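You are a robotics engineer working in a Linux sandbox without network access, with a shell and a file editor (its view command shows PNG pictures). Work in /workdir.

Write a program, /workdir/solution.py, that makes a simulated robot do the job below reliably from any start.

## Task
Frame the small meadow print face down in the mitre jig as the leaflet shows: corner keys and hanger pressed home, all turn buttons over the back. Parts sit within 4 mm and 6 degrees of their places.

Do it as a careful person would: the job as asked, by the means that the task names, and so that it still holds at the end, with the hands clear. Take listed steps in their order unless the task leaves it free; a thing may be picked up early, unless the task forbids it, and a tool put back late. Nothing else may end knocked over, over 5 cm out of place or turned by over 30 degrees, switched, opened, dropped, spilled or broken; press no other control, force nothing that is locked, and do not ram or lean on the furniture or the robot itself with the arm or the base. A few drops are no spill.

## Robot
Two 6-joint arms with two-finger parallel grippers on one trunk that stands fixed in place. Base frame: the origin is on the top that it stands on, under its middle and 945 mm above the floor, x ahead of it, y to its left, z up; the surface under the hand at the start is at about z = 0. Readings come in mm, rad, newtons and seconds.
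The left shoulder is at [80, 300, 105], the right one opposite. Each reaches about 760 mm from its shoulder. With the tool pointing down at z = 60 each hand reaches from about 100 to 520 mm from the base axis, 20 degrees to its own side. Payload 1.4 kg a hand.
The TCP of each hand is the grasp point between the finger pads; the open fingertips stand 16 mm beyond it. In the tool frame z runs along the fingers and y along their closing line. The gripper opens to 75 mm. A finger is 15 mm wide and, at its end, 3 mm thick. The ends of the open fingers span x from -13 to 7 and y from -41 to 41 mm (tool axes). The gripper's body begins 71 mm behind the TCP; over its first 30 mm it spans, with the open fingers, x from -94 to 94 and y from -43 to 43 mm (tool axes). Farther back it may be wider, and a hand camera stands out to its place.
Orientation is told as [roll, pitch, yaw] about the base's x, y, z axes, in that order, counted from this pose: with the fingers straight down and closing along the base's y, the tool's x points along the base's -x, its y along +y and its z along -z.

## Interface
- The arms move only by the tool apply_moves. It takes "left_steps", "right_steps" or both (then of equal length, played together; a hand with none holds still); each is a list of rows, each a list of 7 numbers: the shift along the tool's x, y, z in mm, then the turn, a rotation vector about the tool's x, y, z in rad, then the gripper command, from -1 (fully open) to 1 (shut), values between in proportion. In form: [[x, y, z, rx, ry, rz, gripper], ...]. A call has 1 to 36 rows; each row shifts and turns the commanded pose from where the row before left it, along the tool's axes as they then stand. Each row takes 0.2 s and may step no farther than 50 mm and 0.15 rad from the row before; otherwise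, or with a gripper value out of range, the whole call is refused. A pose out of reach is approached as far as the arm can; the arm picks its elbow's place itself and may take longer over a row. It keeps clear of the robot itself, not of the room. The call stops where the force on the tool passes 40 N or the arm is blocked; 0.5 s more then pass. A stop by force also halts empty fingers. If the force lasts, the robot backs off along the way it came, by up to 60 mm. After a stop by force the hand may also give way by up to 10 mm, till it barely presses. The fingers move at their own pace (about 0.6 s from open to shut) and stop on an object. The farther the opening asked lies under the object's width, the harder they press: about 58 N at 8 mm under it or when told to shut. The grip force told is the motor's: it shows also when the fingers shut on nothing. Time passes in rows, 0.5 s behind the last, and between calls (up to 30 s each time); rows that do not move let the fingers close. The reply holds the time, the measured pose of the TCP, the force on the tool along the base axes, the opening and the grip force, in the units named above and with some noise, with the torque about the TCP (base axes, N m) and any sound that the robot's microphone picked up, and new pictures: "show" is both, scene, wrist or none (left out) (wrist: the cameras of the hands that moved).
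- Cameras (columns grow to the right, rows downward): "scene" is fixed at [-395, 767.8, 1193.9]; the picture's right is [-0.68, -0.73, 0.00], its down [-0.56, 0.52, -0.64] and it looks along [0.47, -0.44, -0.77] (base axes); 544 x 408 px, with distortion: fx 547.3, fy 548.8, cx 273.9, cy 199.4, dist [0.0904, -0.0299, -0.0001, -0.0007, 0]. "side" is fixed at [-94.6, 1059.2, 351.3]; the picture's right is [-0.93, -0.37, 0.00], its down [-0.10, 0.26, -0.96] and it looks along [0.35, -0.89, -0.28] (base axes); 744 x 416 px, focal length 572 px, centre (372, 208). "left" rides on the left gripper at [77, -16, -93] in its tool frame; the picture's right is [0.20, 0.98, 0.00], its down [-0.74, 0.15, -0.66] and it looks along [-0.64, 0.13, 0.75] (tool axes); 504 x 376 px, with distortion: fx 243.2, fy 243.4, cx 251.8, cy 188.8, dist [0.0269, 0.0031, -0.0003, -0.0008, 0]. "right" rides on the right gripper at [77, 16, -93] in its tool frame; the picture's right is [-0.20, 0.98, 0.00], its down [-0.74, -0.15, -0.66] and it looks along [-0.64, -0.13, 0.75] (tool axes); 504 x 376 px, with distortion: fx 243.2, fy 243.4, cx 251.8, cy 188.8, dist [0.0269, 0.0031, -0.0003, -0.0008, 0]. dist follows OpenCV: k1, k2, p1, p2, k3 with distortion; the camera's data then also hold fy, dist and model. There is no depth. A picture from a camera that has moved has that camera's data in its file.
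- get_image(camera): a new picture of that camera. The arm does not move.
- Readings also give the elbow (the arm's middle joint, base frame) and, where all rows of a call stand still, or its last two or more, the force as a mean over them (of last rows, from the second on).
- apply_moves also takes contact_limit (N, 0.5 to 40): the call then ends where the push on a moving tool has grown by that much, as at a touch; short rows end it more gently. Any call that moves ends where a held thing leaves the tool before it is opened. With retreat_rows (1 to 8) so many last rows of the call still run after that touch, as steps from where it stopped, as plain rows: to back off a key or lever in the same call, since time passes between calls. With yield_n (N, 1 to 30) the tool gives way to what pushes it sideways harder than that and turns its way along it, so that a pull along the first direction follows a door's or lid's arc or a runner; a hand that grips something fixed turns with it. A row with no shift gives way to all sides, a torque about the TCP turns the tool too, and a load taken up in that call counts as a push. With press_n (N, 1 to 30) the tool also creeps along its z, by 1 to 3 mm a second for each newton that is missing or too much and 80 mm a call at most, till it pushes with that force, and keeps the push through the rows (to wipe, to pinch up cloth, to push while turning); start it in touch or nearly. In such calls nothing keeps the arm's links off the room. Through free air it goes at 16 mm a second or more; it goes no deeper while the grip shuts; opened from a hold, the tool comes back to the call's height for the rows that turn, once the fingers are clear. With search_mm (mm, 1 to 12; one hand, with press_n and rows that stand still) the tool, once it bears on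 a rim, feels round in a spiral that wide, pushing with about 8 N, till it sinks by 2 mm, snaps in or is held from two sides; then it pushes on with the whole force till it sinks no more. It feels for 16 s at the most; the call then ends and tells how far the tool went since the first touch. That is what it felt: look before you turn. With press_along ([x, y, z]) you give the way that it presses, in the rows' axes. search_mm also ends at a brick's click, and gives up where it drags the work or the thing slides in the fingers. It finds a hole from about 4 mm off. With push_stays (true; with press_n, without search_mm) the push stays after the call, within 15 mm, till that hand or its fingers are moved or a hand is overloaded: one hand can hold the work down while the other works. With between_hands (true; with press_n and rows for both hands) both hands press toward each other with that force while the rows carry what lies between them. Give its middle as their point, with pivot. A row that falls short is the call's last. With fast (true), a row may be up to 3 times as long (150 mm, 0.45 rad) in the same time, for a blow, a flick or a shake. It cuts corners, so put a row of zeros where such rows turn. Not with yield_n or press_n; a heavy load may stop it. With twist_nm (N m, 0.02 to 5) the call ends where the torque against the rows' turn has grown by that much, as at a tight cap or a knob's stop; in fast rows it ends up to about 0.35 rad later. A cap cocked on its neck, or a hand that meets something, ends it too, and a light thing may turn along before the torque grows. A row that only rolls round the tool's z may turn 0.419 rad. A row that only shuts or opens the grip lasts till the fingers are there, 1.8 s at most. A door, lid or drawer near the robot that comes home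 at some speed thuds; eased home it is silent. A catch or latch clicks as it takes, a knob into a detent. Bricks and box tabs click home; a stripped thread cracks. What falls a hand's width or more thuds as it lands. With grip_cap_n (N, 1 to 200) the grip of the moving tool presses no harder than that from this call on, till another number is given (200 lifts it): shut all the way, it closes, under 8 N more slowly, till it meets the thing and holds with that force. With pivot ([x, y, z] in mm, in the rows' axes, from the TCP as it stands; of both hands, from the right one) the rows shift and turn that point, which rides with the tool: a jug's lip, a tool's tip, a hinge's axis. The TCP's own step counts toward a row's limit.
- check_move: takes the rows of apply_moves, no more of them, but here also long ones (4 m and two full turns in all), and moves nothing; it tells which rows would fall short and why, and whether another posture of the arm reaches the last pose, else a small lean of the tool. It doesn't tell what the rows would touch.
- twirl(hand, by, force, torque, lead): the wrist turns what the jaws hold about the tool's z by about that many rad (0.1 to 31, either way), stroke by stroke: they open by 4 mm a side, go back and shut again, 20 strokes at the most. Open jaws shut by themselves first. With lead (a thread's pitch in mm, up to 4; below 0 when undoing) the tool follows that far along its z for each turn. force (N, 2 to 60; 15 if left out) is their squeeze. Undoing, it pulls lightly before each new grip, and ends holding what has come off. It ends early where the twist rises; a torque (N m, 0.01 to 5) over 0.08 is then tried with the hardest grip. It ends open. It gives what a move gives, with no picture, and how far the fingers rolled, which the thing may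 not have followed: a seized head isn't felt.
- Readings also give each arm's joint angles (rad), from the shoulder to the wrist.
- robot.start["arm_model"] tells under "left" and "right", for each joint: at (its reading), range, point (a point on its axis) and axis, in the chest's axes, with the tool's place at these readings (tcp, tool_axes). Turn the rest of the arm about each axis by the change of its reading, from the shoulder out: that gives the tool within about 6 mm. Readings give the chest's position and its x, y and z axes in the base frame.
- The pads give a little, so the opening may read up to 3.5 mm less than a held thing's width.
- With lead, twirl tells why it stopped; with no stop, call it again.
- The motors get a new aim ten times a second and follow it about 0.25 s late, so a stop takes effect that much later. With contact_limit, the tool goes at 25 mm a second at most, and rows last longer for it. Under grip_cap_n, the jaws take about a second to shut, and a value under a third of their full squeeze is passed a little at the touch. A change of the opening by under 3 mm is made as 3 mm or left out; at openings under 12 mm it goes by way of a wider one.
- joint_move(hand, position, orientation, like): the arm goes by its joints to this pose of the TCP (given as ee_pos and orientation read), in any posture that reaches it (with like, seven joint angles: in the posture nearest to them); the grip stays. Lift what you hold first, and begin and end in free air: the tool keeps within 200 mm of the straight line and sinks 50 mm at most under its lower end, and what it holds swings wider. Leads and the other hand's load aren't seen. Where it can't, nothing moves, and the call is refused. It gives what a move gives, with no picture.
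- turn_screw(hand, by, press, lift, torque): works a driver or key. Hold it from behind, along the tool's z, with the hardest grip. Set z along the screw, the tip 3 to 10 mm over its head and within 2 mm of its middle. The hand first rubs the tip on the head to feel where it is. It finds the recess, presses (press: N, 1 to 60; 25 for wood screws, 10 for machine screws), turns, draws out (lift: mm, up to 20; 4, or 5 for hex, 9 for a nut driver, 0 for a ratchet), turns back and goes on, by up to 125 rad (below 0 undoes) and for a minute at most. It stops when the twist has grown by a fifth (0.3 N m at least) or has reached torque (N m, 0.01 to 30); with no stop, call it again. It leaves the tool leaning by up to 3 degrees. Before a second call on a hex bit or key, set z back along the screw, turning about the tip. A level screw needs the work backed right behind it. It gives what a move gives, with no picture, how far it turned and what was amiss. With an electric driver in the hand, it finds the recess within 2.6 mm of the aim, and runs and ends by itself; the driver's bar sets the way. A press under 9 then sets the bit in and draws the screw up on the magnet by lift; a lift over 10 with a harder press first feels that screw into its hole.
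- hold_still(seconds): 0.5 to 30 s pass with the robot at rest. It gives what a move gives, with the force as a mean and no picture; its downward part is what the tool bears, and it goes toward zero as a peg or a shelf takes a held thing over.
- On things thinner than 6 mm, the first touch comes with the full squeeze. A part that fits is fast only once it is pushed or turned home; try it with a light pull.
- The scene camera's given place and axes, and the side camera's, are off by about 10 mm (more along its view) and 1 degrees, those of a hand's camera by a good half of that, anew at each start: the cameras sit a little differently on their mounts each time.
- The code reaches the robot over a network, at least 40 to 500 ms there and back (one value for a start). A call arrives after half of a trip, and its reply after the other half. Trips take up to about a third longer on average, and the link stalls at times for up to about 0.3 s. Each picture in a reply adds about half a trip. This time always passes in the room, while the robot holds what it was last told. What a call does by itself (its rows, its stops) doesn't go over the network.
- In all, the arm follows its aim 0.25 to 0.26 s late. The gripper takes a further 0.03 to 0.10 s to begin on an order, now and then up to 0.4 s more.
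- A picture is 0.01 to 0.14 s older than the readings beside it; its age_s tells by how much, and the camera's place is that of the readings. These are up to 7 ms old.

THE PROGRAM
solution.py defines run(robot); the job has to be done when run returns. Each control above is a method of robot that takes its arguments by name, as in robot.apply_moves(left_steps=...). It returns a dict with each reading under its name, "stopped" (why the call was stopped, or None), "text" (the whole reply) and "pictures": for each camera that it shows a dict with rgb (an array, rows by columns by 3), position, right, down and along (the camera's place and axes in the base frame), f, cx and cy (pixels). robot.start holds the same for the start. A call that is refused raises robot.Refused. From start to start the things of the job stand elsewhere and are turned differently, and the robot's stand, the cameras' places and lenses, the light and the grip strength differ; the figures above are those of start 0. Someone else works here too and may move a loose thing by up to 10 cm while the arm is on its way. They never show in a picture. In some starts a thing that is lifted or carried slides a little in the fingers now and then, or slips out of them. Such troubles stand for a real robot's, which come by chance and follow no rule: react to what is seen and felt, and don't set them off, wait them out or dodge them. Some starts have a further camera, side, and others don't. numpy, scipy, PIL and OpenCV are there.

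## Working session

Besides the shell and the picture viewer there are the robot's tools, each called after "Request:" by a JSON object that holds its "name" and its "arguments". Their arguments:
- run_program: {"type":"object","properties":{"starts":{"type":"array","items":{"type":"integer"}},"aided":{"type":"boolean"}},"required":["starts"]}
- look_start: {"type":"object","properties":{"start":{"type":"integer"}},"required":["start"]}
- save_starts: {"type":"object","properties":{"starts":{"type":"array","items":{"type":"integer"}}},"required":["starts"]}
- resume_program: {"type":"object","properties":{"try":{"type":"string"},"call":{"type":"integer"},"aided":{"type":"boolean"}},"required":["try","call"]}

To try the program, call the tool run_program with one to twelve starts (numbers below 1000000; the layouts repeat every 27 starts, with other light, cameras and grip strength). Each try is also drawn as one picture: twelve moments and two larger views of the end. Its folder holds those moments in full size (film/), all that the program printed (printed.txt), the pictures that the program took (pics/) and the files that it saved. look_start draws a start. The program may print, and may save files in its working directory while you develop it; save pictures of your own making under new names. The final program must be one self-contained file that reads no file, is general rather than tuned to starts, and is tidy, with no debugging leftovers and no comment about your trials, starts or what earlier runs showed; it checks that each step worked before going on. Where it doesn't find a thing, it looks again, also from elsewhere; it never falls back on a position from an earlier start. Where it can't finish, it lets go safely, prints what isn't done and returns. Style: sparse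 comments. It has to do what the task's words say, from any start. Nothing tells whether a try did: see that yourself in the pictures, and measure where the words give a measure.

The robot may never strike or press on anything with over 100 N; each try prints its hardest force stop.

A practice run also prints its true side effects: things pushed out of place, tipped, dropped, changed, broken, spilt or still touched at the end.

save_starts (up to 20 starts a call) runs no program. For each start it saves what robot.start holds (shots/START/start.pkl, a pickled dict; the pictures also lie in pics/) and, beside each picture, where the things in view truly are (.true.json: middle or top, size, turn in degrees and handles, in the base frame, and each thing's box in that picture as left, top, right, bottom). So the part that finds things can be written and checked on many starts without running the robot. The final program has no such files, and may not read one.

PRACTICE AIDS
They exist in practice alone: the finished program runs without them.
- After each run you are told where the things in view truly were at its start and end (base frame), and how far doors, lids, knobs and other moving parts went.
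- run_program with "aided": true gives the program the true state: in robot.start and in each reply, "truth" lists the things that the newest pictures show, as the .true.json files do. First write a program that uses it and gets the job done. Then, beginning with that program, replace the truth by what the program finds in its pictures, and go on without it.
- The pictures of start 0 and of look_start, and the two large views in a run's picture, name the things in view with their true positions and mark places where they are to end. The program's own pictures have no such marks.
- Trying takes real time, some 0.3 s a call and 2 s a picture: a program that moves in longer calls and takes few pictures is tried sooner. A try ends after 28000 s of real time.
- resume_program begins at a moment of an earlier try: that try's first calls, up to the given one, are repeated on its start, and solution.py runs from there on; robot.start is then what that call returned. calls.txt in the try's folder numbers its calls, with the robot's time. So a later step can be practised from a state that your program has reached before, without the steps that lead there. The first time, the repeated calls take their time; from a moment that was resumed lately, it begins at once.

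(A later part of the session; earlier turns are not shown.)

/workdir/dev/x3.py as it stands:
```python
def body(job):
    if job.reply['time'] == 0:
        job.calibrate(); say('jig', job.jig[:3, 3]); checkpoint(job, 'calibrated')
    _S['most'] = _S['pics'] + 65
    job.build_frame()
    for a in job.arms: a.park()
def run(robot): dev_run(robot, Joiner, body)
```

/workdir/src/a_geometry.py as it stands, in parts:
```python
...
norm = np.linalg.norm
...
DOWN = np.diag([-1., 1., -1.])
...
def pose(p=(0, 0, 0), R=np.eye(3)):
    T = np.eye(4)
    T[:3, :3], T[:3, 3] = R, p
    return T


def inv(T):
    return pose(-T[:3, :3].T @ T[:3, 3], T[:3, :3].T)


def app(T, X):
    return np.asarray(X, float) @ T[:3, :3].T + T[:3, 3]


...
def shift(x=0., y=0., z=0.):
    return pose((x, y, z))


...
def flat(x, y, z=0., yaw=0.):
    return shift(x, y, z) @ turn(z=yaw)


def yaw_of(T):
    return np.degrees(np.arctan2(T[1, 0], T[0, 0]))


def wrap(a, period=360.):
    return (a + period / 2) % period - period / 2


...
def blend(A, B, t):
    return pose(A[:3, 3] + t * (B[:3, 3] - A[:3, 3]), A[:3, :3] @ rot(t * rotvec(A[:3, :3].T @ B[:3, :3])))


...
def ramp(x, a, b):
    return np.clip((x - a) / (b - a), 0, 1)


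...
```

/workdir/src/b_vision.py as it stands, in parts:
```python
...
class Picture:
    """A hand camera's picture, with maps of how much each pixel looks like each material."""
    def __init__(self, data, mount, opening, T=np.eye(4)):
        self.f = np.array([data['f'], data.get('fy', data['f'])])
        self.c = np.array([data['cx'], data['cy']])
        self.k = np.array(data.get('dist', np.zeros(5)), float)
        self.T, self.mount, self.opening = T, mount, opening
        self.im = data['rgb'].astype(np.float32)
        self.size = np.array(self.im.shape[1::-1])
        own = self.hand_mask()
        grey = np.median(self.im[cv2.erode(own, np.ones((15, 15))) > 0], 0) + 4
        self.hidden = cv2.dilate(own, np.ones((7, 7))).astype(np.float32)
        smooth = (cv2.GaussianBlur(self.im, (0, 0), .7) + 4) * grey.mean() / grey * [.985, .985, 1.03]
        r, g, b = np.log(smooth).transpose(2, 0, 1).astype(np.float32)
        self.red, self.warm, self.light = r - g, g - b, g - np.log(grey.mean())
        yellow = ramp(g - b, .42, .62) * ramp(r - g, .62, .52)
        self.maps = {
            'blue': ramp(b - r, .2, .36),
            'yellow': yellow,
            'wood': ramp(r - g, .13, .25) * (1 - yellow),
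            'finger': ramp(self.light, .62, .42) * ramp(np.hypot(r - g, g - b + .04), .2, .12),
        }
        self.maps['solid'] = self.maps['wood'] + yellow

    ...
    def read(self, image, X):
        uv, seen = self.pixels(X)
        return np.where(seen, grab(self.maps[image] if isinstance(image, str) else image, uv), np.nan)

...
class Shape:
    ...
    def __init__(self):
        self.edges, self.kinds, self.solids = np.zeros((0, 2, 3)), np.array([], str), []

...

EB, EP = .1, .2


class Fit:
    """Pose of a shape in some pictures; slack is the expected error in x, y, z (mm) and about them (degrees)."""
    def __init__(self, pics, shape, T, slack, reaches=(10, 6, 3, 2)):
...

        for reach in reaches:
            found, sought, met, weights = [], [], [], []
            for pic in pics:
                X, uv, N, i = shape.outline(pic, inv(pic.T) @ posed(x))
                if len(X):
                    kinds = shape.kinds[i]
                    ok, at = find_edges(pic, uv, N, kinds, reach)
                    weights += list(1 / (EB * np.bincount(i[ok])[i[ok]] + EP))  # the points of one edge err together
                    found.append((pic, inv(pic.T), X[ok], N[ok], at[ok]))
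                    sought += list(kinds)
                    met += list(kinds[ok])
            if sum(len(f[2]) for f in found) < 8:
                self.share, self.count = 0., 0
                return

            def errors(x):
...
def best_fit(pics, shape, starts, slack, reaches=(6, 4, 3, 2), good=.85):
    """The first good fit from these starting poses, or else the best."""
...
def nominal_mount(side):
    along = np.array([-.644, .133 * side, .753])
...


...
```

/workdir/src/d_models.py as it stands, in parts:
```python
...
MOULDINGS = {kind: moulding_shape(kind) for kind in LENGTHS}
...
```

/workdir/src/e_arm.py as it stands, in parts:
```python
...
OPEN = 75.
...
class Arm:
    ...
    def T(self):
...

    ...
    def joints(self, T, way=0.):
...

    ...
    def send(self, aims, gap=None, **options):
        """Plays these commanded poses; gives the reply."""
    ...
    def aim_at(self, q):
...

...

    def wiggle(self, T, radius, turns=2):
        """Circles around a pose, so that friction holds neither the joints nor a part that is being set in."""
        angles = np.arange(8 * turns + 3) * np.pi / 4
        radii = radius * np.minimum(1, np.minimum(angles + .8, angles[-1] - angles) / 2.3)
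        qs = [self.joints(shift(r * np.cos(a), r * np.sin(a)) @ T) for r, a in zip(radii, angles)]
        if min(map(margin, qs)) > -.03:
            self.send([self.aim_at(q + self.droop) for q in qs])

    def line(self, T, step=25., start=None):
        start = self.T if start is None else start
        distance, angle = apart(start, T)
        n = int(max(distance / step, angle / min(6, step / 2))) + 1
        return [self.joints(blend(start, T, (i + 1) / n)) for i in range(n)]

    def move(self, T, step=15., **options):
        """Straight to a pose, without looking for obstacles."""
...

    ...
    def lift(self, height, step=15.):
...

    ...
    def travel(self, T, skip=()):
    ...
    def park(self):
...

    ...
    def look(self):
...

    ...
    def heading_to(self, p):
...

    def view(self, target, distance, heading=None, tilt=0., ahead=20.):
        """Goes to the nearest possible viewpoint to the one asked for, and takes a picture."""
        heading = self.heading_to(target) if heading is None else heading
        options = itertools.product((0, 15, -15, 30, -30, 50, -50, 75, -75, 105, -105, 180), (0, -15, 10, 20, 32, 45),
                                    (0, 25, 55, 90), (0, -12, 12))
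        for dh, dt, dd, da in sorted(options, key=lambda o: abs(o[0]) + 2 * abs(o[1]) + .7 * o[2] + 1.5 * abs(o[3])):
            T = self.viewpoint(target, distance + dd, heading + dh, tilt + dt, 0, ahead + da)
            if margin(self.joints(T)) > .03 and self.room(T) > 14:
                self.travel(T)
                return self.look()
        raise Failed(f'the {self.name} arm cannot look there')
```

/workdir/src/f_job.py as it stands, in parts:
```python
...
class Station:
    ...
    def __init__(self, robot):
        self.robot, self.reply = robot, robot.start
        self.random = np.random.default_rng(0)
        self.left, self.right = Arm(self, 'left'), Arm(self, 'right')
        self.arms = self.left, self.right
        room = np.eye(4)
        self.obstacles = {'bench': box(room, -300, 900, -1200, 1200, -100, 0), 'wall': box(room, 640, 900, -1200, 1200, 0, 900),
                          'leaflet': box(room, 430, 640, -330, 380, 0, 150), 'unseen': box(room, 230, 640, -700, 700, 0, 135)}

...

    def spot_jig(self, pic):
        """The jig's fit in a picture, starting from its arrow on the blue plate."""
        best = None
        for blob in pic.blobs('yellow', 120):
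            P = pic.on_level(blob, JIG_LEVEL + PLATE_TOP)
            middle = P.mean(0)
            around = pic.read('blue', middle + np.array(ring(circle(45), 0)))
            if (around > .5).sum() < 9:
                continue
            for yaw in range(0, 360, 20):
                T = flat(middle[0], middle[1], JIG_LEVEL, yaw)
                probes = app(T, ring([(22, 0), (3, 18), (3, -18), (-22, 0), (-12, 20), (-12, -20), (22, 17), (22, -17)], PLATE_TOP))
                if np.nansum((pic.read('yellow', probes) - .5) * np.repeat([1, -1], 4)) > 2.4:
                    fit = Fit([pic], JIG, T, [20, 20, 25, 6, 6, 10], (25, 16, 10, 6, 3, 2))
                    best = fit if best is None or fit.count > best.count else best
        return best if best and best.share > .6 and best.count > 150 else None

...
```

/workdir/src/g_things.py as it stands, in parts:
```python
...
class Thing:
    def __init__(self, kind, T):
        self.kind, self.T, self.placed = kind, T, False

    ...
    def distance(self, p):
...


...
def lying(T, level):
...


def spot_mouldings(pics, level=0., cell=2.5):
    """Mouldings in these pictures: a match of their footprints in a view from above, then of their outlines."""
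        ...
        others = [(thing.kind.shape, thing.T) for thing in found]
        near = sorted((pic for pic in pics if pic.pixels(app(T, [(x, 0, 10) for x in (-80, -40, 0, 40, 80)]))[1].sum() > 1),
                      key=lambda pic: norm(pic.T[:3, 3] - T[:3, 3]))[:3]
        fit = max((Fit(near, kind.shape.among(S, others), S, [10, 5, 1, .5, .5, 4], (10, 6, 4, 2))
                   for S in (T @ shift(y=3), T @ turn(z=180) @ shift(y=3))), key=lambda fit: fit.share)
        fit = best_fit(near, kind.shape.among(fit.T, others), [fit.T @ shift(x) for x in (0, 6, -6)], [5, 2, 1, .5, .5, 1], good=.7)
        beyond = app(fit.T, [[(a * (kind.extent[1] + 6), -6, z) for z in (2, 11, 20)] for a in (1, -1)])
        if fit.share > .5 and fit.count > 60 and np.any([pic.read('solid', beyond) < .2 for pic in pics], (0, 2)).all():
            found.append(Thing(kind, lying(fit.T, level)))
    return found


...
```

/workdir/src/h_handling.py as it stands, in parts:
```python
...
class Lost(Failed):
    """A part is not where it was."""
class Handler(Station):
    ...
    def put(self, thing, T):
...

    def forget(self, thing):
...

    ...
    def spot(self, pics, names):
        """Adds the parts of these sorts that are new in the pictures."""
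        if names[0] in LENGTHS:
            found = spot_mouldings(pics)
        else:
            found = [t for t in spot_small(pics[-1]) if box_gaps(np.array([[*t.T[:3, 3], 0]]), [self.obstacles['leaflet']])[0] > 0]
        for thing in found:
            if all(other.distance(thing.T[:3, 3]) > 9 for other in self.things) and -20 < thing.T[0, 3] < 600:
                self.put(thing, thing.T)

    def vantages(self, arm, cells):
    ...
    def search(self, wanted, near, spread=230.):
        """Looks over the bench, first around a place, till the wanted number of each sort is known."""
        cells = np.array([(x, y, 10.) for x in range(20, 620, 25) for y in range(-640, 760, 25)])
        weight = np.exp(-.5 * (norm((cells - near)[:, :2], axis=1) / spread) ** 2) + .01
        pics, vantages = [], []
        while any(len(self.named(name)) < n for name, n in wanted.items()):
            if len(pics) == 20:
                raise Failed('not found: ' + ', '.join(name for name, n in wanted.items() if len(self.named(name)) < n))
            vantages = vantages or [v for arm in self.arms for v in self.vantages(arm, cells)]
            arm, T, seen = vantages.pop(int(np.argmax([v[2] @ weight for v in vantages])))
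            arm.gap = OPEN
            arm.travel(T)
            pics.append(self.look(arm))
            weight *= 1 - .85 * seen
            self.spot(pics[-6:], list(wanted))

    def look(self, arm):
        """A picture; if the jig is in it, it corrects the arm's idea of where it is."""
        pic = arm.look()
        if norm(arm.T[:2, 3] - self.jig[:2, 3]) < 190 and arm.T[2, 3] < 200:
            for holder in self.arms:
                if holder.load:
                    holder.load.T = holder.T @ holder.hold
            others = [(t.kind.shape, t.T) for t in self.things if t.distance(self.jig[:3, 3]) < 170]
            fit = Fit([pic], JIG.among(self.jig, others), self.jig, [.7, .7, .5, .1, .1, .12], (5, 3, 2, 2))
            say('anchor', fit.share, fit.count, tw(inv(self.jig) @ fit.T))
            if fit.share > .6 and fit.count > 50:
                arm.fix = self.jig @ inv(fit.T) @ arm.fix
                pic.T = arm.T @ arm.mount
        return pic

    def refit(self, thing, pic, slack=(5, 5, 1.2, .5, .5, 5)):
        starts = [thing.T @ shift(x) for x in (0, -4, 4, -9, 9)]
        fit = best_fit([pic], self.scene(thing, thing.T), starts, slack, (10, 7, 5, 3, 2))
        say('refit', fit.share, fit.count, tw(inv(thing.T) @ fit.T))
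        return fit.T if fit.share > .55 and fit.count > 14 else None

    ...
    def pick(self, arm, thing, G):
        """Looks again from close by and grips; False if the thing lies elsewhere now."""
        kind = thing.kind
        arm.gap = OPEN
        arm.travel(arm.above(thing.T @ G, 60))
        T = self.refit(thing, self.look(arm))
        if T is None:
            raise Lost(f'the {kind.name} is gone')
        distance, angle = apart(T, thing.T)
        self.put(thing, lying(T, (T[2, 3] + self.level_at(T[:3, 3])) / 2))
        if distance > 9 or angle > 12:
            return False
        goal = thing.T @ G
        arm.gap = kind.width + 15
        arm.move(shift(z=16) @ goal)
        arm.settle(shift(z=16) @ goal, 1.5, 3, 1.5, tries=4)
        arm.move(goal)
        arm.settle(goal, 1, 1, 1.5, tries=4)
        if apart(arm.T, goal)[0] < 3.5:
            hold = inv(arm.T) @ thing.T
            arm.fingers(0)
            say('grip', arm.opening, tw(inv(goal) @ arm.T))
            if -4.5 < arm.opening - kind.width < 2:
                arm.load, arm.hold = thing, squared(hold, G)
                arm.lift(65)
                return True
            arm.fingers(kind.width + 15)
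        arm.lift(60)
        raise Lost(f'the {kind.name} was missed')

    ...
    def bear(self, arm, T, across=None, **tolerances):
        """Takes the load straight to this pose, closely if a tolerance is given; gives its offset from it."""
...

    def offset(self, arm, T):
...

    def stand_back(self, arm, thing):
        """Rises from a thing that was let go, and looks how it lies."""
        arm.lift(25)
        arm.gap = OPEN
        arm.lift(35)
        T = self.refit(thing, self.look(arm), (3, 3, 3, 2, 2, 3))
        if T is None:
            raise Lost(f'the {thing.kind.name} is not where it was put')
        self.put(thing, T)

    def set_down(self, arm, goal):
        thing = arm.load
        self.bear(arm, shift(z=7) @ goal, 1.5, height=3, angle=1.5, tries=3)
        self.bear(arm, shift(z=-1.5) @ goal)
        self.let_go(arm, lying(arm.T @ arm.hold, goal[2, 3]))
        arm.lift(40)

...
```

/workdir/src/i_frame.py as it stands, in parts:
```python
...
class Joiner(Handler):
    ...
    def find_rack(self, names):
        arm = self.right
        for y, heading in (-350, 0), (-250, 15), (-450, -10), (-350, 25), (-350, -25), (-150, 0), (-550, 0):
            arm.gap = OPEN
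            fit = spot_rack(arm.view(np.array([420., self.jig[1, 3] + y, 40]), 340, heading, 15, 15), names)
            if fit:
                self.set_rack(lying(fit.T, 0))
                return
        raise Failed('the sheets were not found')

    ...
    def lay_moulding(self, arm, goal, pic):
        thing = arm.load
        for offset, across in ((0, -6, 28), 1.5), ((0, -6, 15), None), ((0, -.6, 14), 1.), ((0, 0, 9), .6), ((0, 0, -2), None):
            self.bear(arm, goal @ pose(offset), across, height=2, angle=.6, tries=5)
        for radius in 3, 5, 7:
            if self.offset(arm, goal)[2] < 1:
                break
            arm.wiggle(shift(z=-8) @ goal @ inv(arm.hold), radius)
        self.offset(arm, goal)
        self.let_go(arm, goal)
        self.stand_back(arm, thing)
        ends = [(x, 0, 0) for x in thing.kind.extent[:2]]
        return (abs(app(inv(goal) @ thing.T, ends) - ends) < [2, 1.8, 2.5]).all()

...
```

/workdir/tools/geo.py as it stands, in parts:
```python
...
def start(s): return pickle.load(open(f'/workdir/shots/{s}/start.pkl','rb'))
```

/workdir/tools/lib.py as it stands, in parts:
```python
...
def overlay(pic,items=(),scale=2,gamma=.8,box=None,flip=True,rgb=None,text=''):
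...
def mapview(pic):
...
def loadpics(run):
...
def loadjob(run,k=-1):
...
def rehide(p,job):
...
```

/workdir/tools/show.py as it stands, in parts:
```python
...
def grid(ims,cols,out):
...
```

View /workdir/tmp/a.png

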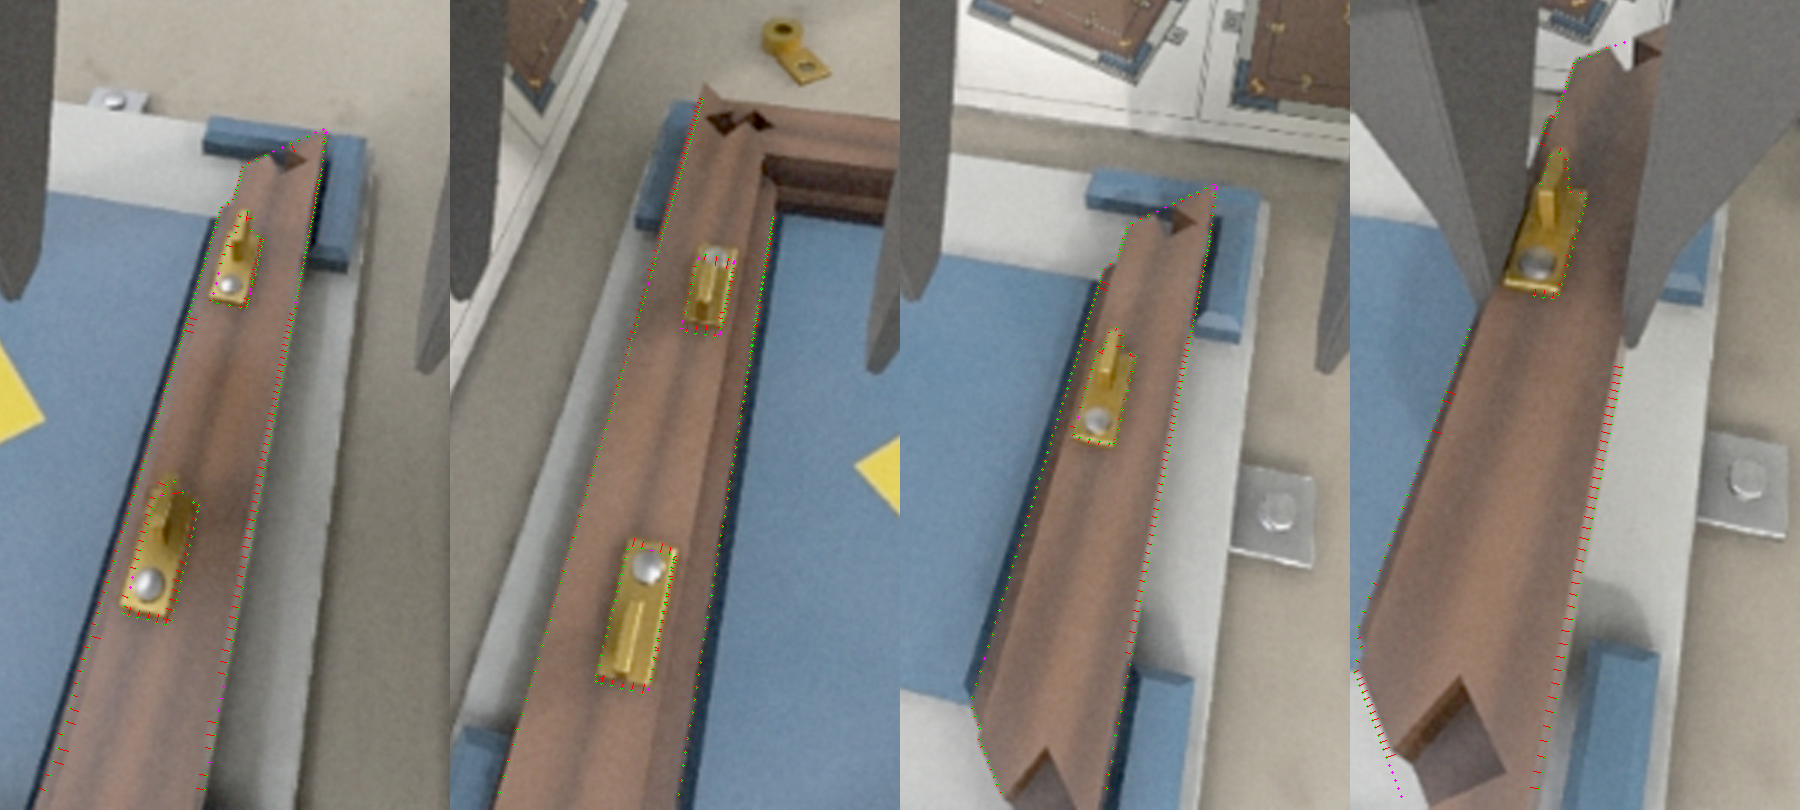

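```bash
cd /workdir; cat > tmp/v.py <<'E'
exec(open('/workdir/tools/lib.py').read())
job=loadjob('012_start19'); P=loadpics('012_start19')
pics=[]
for i in range(21,29):
    pics.append(rehide(P[i],job)); t=time.time()
    F=spot_mouldings(pics[-6:]); print(i,[(f.kind.name,f.T[:2,3].round(),round(yaw_of(f.T))) for f in F],round(time.time()-t,1))
grid([overlay(p,scale=.75,text=21+i) for i,p in enumerate(pics)],4,'/workdir/tmp/a.png')
E
rm -f tmp/a.png; python tmp/v.py
```

```text
21 [('short', array([491., 252.]), -165)] 1.4
22 [('long', array([274., 127.]), -17), ('short', array([491., 252.]), -165)] 1.2
23 [('long', array([274., 127.]), -17), ('short', array([491., 252.]), -165)] 1.3
24 [('long', array([274., 127.]), -17), ('short', array([491., 252.]), -165), ('short', array([255., 286.]), -1)] 1.4
25 [('long', array([274., 127.]), -17), ('short', array([491., 252.]), -165), ('short', array([348., 375.]), 2), ('short', array([241., 287.]), -1)] 1.8
26 [('long', array([274., 127.]), -17), ('short', array([491., 252.]), -165), ('short', array([348., 375.]), 2), ('short', array([241., 287.]), -1)] 1.8
27 [('long', array([274., 127.]), -17), ('short', array([348., 375.]), 2), ('short', array([241., 287.]), -1)] 1.6
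28 [('short', array([348., 375.]), 2), ('short', array([241., 287.]), -1)] 1.8
```

View /workdir/tmp/a.png

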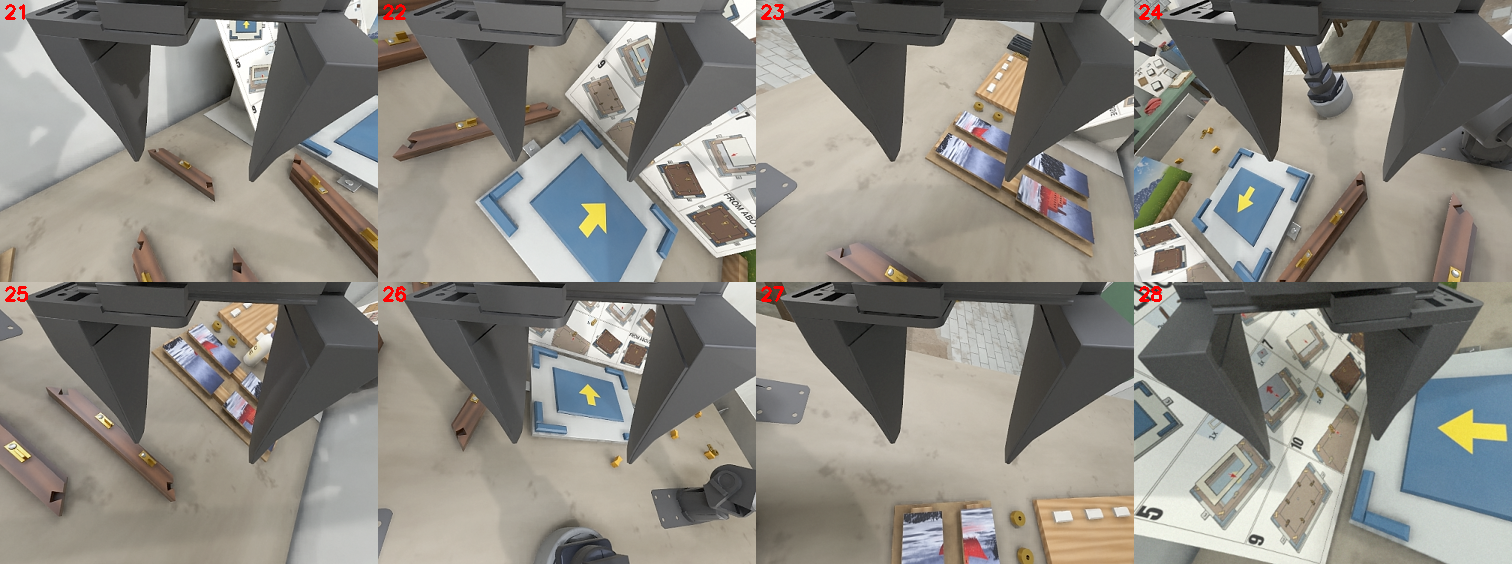

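```bash
cd /workdir; cat > tmp/v.py <<'E'
exec(open('/workdir/tools/lib.py').read())
job=loadjob('012_start19'); P=loadpics('012_start19')
ims=[]
for i in 25,23:
    p=rehide(P[i],job)
    ims+=[overlay(p,[(MOULDINGS['long'],flat(308,374,0,1))],scale=1.2),overlay(p,scale=1.2,rgb=mapview(p)),overlay(p,scale=1.2,gamma=1,rgb=np.dstack([p.red*800+60]*3))]
    X=app(flat(308,374,0,1),[(x,-8,22) for x in range(-100,101,20)]+[(0,-40,0),(130,0,0),(-130,0,0)])
    print(p.read(p.red,X),p.read(p.warm,X),p.read(p.light,X),sep='\n')
grid(ims,3,'/workdir/tmp/a.png')
E
rm -f tmp/a.png; python tmp/v.py
```

```text
[0.12 0.14 0.14 0.14 0.17 0.22 0.28 0.33 0.35 0.35 0.31 0.06 0.06 0.03]
[-0.05 -0.05 -0.04 -0.04 -0.02  0.03  0.08  0.16  0.21  0.21  0.18  0.04  0.07  0.03]
[ 0.56  0.69  0.77  0.75  0.69  0.66  0.52  0.27  0.19  0.24 -0.13  0.81  0.6   0.79]
[0.1  0.18 0.22  nan  nan  nan  nan  nan  nan  nan  nan  nan  nan 0.02]
[-0.07 -0.02  0.02   nan   nan   nan   nan   nan   nan   nan   nan   nan   nan  0.01]
[0.84 0.79 0.75  nan  nan  nan  nan  nan  nan  nan  nan  nan  nan 0.98]
```

View /workdir/tmp/a.png

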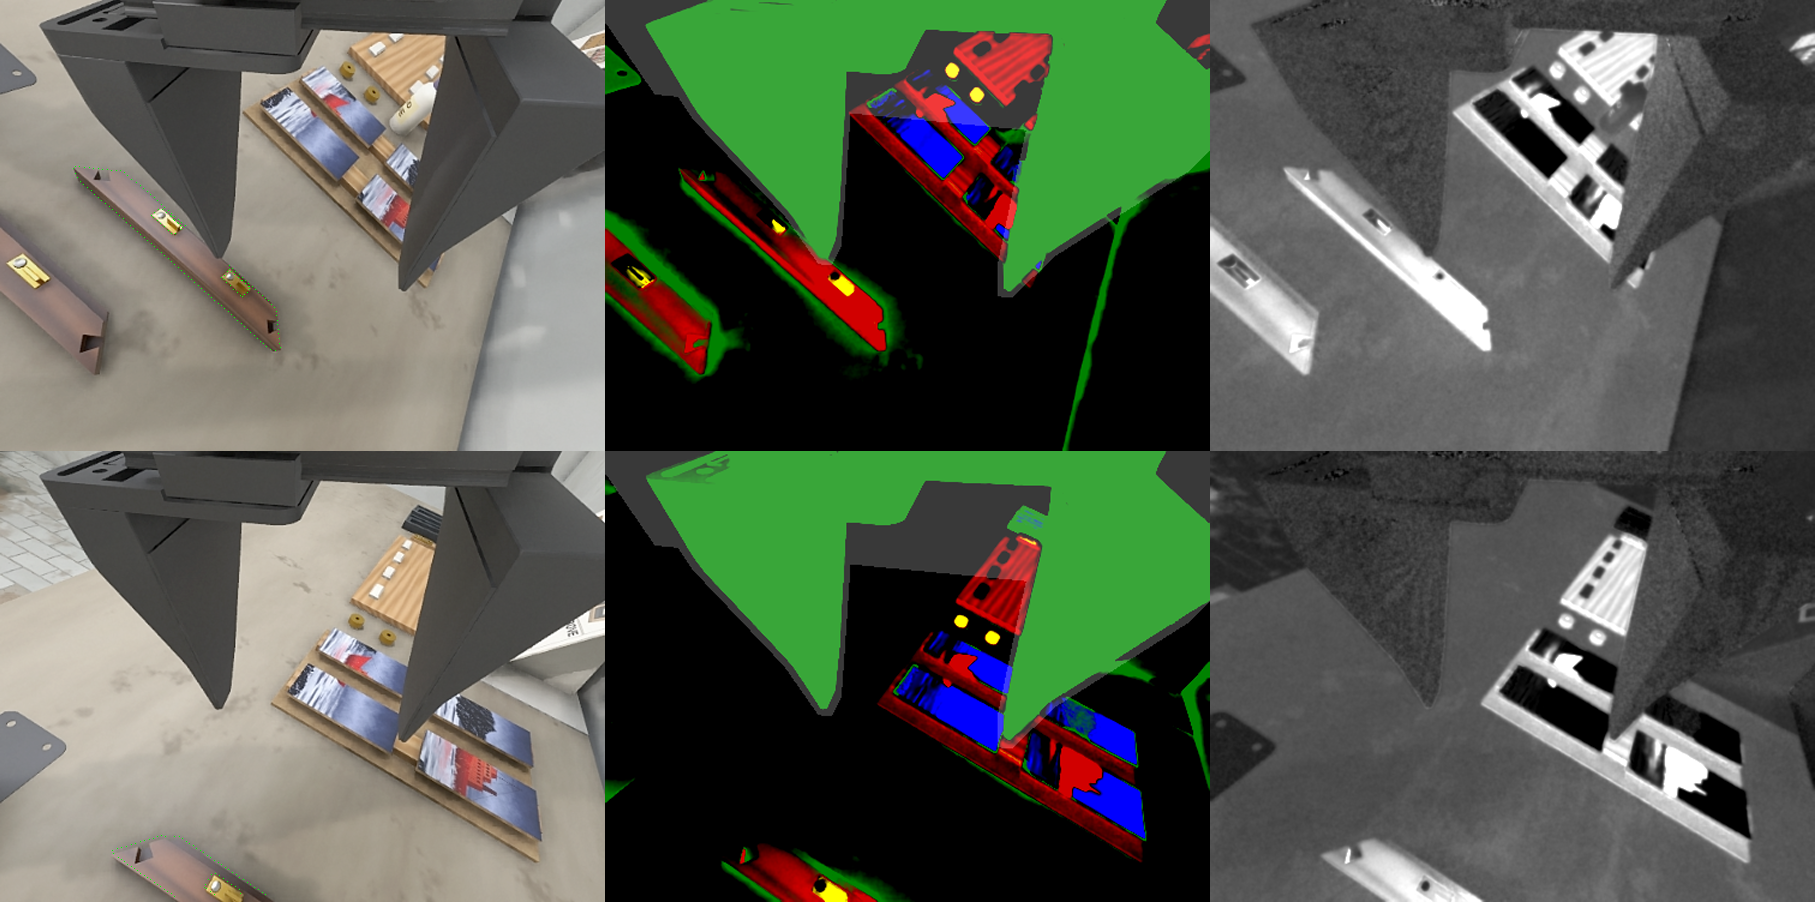

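```bash
cd /workdir; python - <<'E'
s=open('src/b_vision.py').read()
s=s.replace("""        yellow = ramp(g - b, .42, .62) * ramp(r - g, .62, .52)
""","""        yellow = np.maximum(ramp(g - b, .42, .62) * ramp(r - g, .62, .52), ramp(g - b - 1.5 * abs(r - g), .1, .2)) * ramp(r - g, -.15, -.05)
""").replace("ramp(r - g, .13, .25) * (1 - yellow)","ramp(r - g - .7 * np.clip(g - b, -.06, .1), .075, .155) * (1 - yellow)")
open('src/b_vision.py','w').write(s)
E
cat > tmp/v.py <<'E'
exec(open('/workdir/tools/lib.py').read())
ims=[]
for run,i in ('012_start19',25),('012_start19',22),('012_start10',21),('012_start1',34),('010_start7',22),('008_start4',23):
    p=loadpics(run)[i]; ims+=[overlay(p,scale=.6),overlay(p,scale=.6,rgb=mapview(p))]
for s in 0,2,5,8,11,13,14,17,21,23,26,28:
    r=pickle.load(open(f'/workdir/shots/{s}/start.pkl','rb')); p=Picture(r['pictures']['left'],nominal_mount(1),75); ims+=[overlay(p,scale=.6),overlay(p,scale=.6,rgb=mapview(p))]
grid(ims,6,'/workdir/tmp/a.png')
E
rm -f tmp/a.png; python tmp/v.py
```

```text
(no output)
```

View /workdir/tmp/a.png

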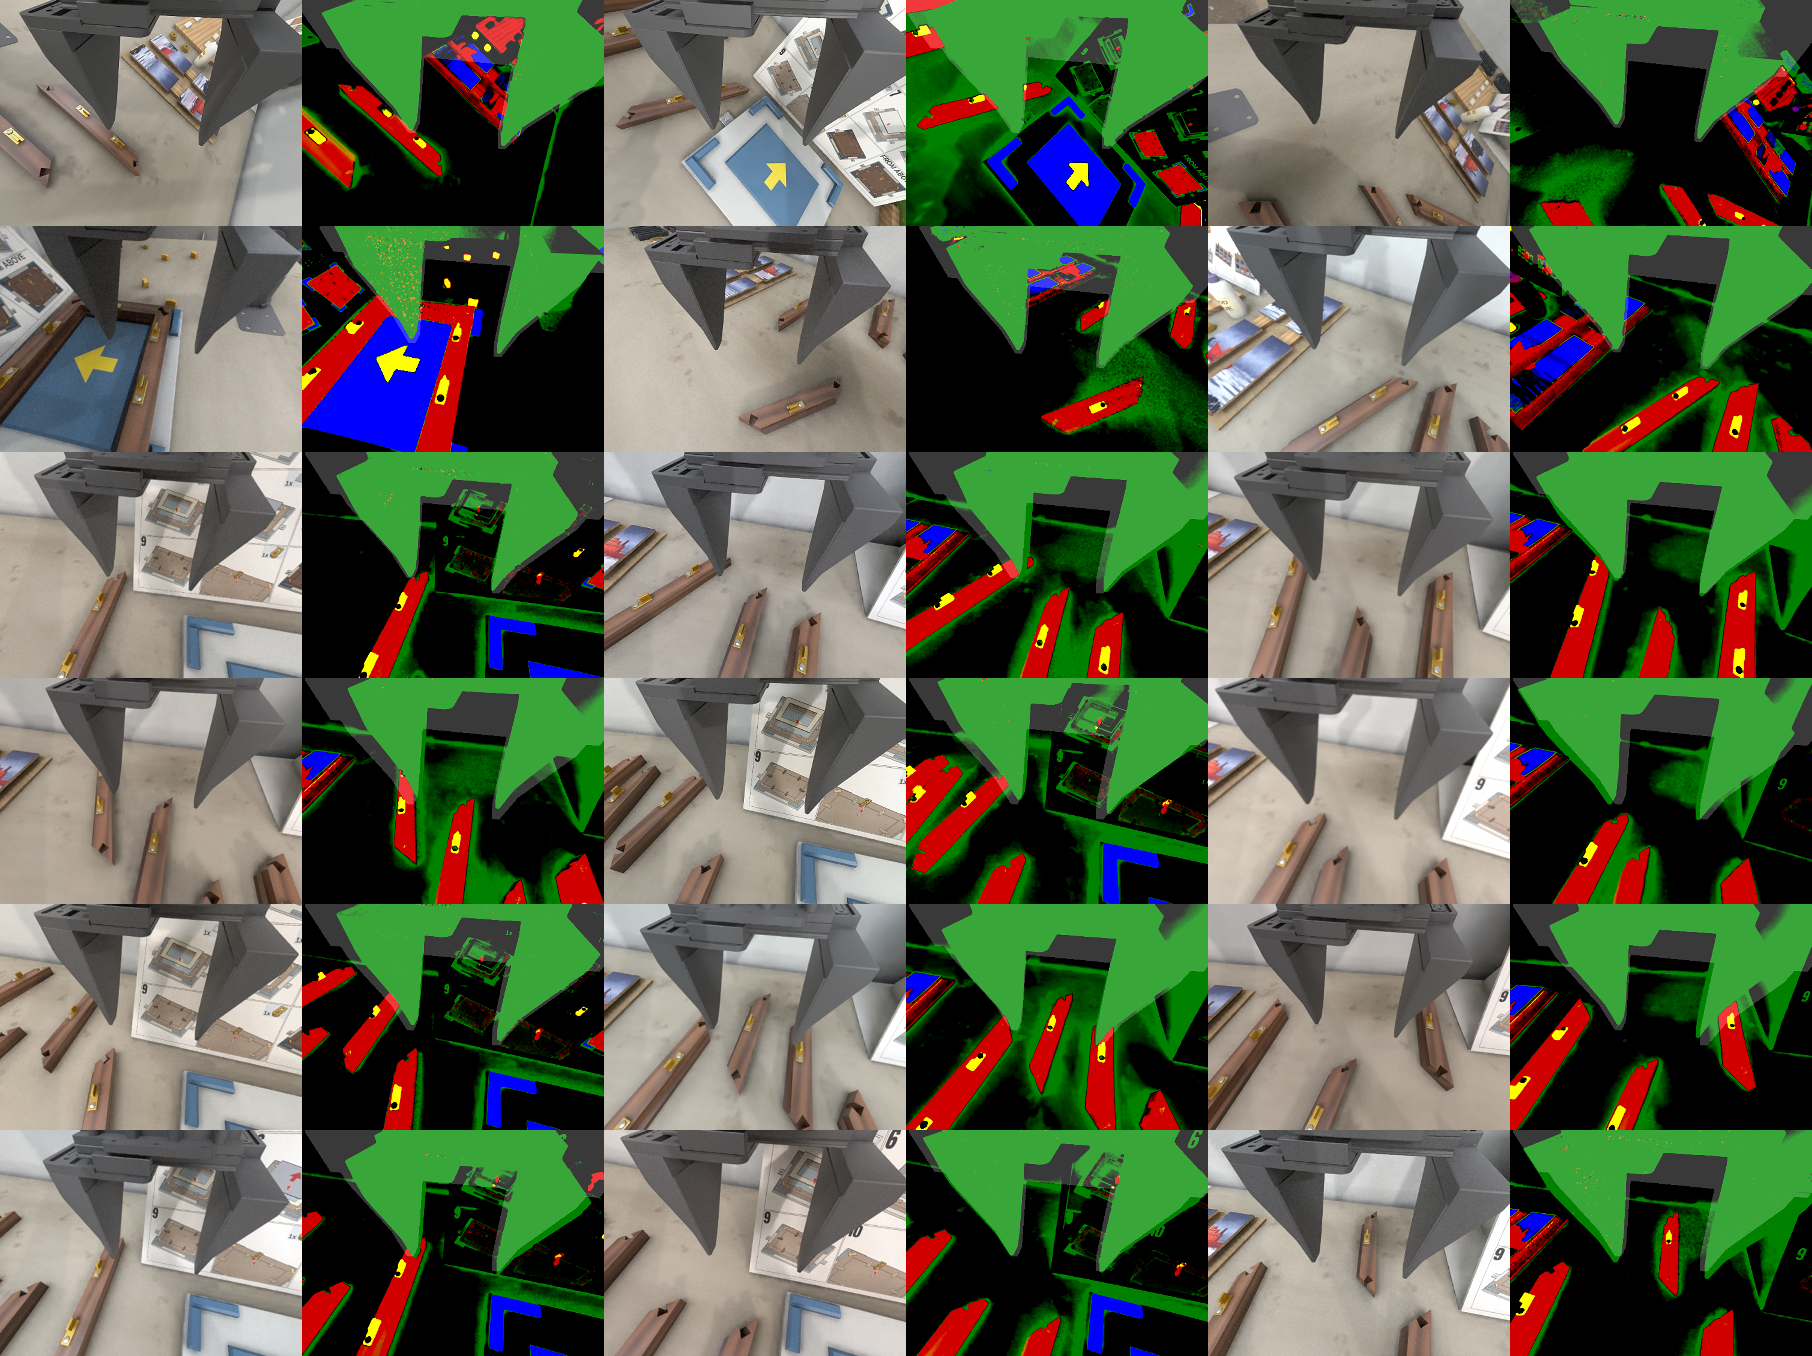

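```bash
cd /workdir; python - <<'E'
s=open('src/b_vision.py').read()
s=s.replace("EB, EP = .1, .2\n\n\n","").replace("(EB * np.bincount(i[ok])[i[ok]] + EP))","(.1 * np.bincount(i[ok])[i[ok]] + .2))")
open('src/b_vision.py','w').write(s)

s=open('src/e_arm.py').read()
a=s.index("    def wiggle("); b=s.index("    def line(")
s=s[:a]+'''    def wiggle(self, T, radius, turns=2, start=None):
        """Circles on the way to a pose, so that friction holds neither the joints nor a part that is being set in."""
        angles = np.arange(8 * turns + 3) * np.pi / 4
        radii = radius * np.minimum(1, np.minimum(angles + .8, angles[-1] - angles) / 2.3)
        centres = [T if start is None else blend(start, T, t) for t in ramp(angles, 0, angles[-8])]
        qs = [self.joints(shift(r * np.cos(a), r * np.sin(a)) @ centre) for r, a, centre in zip(radii, angles, centres)]
        if min(map(margin, qs)) < -.03:
            return self.move(T)
        self.send([self.aim_at(q + self.droop) for q in qs])

'''+s[b:]
s=s.replace('''        """Goes to the nearest possible viewpoint to the one asked for, and takes a picture."""''','''        """Goes to the nearest possible viewpoint to the one asked for, and takes a picture."""
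        self.gap = self.gap if self.load else OPEN''')
s=s.replace('''                self.travel(T)
                return self.look()''','''                self.travel(T)
                return self.job.look(self)''')
open('src/e_arm.py','w').write(s)

s=open('src/f_job.py').read()
s=s.replace('''    def spot_jig(self, pic):''','''    def look(self, arm):
        return arm.look()

    def spot_jig(self, pic):''')
s=s.replace("self.robot, self.reply = robot, robot.start","self.robot, self.reply, self.calibrated = robot, robot.start, False")
s=s.replace('''            arm.gap = OPEN
            arm.park()
''','''            arm.gap = OPEN
            arm.park()
        self.calibrated = True
''')
open('src/f_job.py','w').write(s)

s=open('src/g_things.py').read()
s=s.replace('''    def __init__(self, kind, T):
        self.kind, self.T, self.placed = kind, T, False''','''    def __init__(self, kind, T, score=0.):
        self.kind, self.T, self.score, self.placed = kind, T, score, False''')
s=s.replace("found.append(Thing(kind, lying(fit.T, level)))","found.append(Thing(kind, lying(fit.T, level), fit.share * fit.count ** .5))")
open('src/g_things.py','w').write(s)

s=open('src/h_handling.py').read()
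s=s.replace('''            if all(other.distance(thing.T[:3, 3]) > 9 for other in self.things) and -20 < thing.T[0, 3] < 600:
                self.put(thing, thing.T)
''','''            rivals = [other for other in self.things if other.distance(thing.T[:3, 3]) < 9]
            if -20 < thing.T[0, 3] < 600 and all(not other.placed and other.score < thing.score for other in rivals):
                for other in rivals:
                    self.forget(other)
                self.put(thing, thing.T)
''')
s=s.replace('''        weight = np.exp(-.5 * (norm((cells - near)[:, :2], axis=1) / spread) ** 2) + .01
''','''        cells = cells[(abs(app(inv(self.jig), cells)[:, :2] - [400, 0]) > [270, 220]).any(1)]
        weight = np.exp(-.5 * (norm((cells - near)[:, :2], axis=1) / spread) ** 2) + .01
''')
s=s.replace("if norm(arm.T[:2, 3] - self.jig[:2, 3]) < 190 and arm.T[2, 3] < 200:","if self.calibrated and norm(pic.T[:3, 3] - self.jig[:3, 3]) < 330:")
s=s.replace('''    def refit(self, thing, pic, slack=(5, 5, 1.2, .5, .5, 5)):
        starts = [thing.T @ shift(x) for x in (0, -4, 4, -9, 9)]
        fit = best_fit([pic], self.scene''','''    def refit(self, thing, pics, slack=(5, 5, 1.2, .5, .5, 5)):
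        starts = [thing.T @ shift(x) for x in (0, -4, 4, -9, 9)]
        fit = best_fit(pics, self.scene''')
s=s.replace("T = self.refit(thing, self.look(arm))","T = self.refit(thing, [self.look(arm)])")
a=s.index("    def stand_back("); b=s.index("    def set_down(")
s=s[:a]+'''    def stand_back(self, arm, thing):
        """Rises from a thing that was let go, and looks from two sides how it lies."""
        arm.lift(25)
        arm.gap = OPEN
        arm.lift(35)
        pics, middle = [self.look(arm)], thing.T[:3, 3]
        heading = yaw_of(arm.T @ pose(R=DOWN))
        heading += 75 * np.sign(wrap(arm.heading_to(middle) - heading))
        pics.append(arm.view(middle, 150 + thing.kind.extent[1] / 2, heading, 10))
        T = self.refit(thing, pics, (3, 3, 3, 3, 3, 3))
        if T is None:
            raise Lost(f'the {thing.kind.name} is not where it was put')
        self.put(thing, T)

'''+s[b:]
open('src/h_handling.py','w').write(s)

s=open('src/i_frame.py').read()
s=s.replace('''((0, 0, 9), .6), ((0, 0, -2), None):
            self.bear(arm, goal @ pose(offset), across, height=2, angle=.6, tries=5)
        for radius in 3, 5, 7:
            if self.offset(arm, goal)[2] < 1:
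                break
            arm.wiggle(shift(z=-8) @ goal @ inv(arm.hold), radius)
        self.offset(arm, goal)
''','''((0, 0, 9), .6):
            self.bear(arm, goal @ pose(offset), across, height=2, angle=.6, tries=5)
        tool = goal @ inv(arm.hold)
        for radius, height in (3, 8), (6, 2), (10, 4), (10, 7):
            arm.wiggle(shift(z=-5) @ tool, radius, 3, shift(z=height) @ tool)
            if self.offset(arm, goal)[2] < .8:
                break
''').replace("            arm.gap = OPEN\n            fit = spot_rack","            fit = spot_rack")
s=s.replace("< [2, 1.8, 2.5]).all()","< [2, 1.6, 2.3]).all()")
open('src/i_frame.py','w').write(s)
E
./build.sh dev/x3.py; sed -i 's/+ 65/+ 75/' dev/x3.py; ./build.sh dev/x3.py
```

```text
1567 solution.py
1567 solution.py
```

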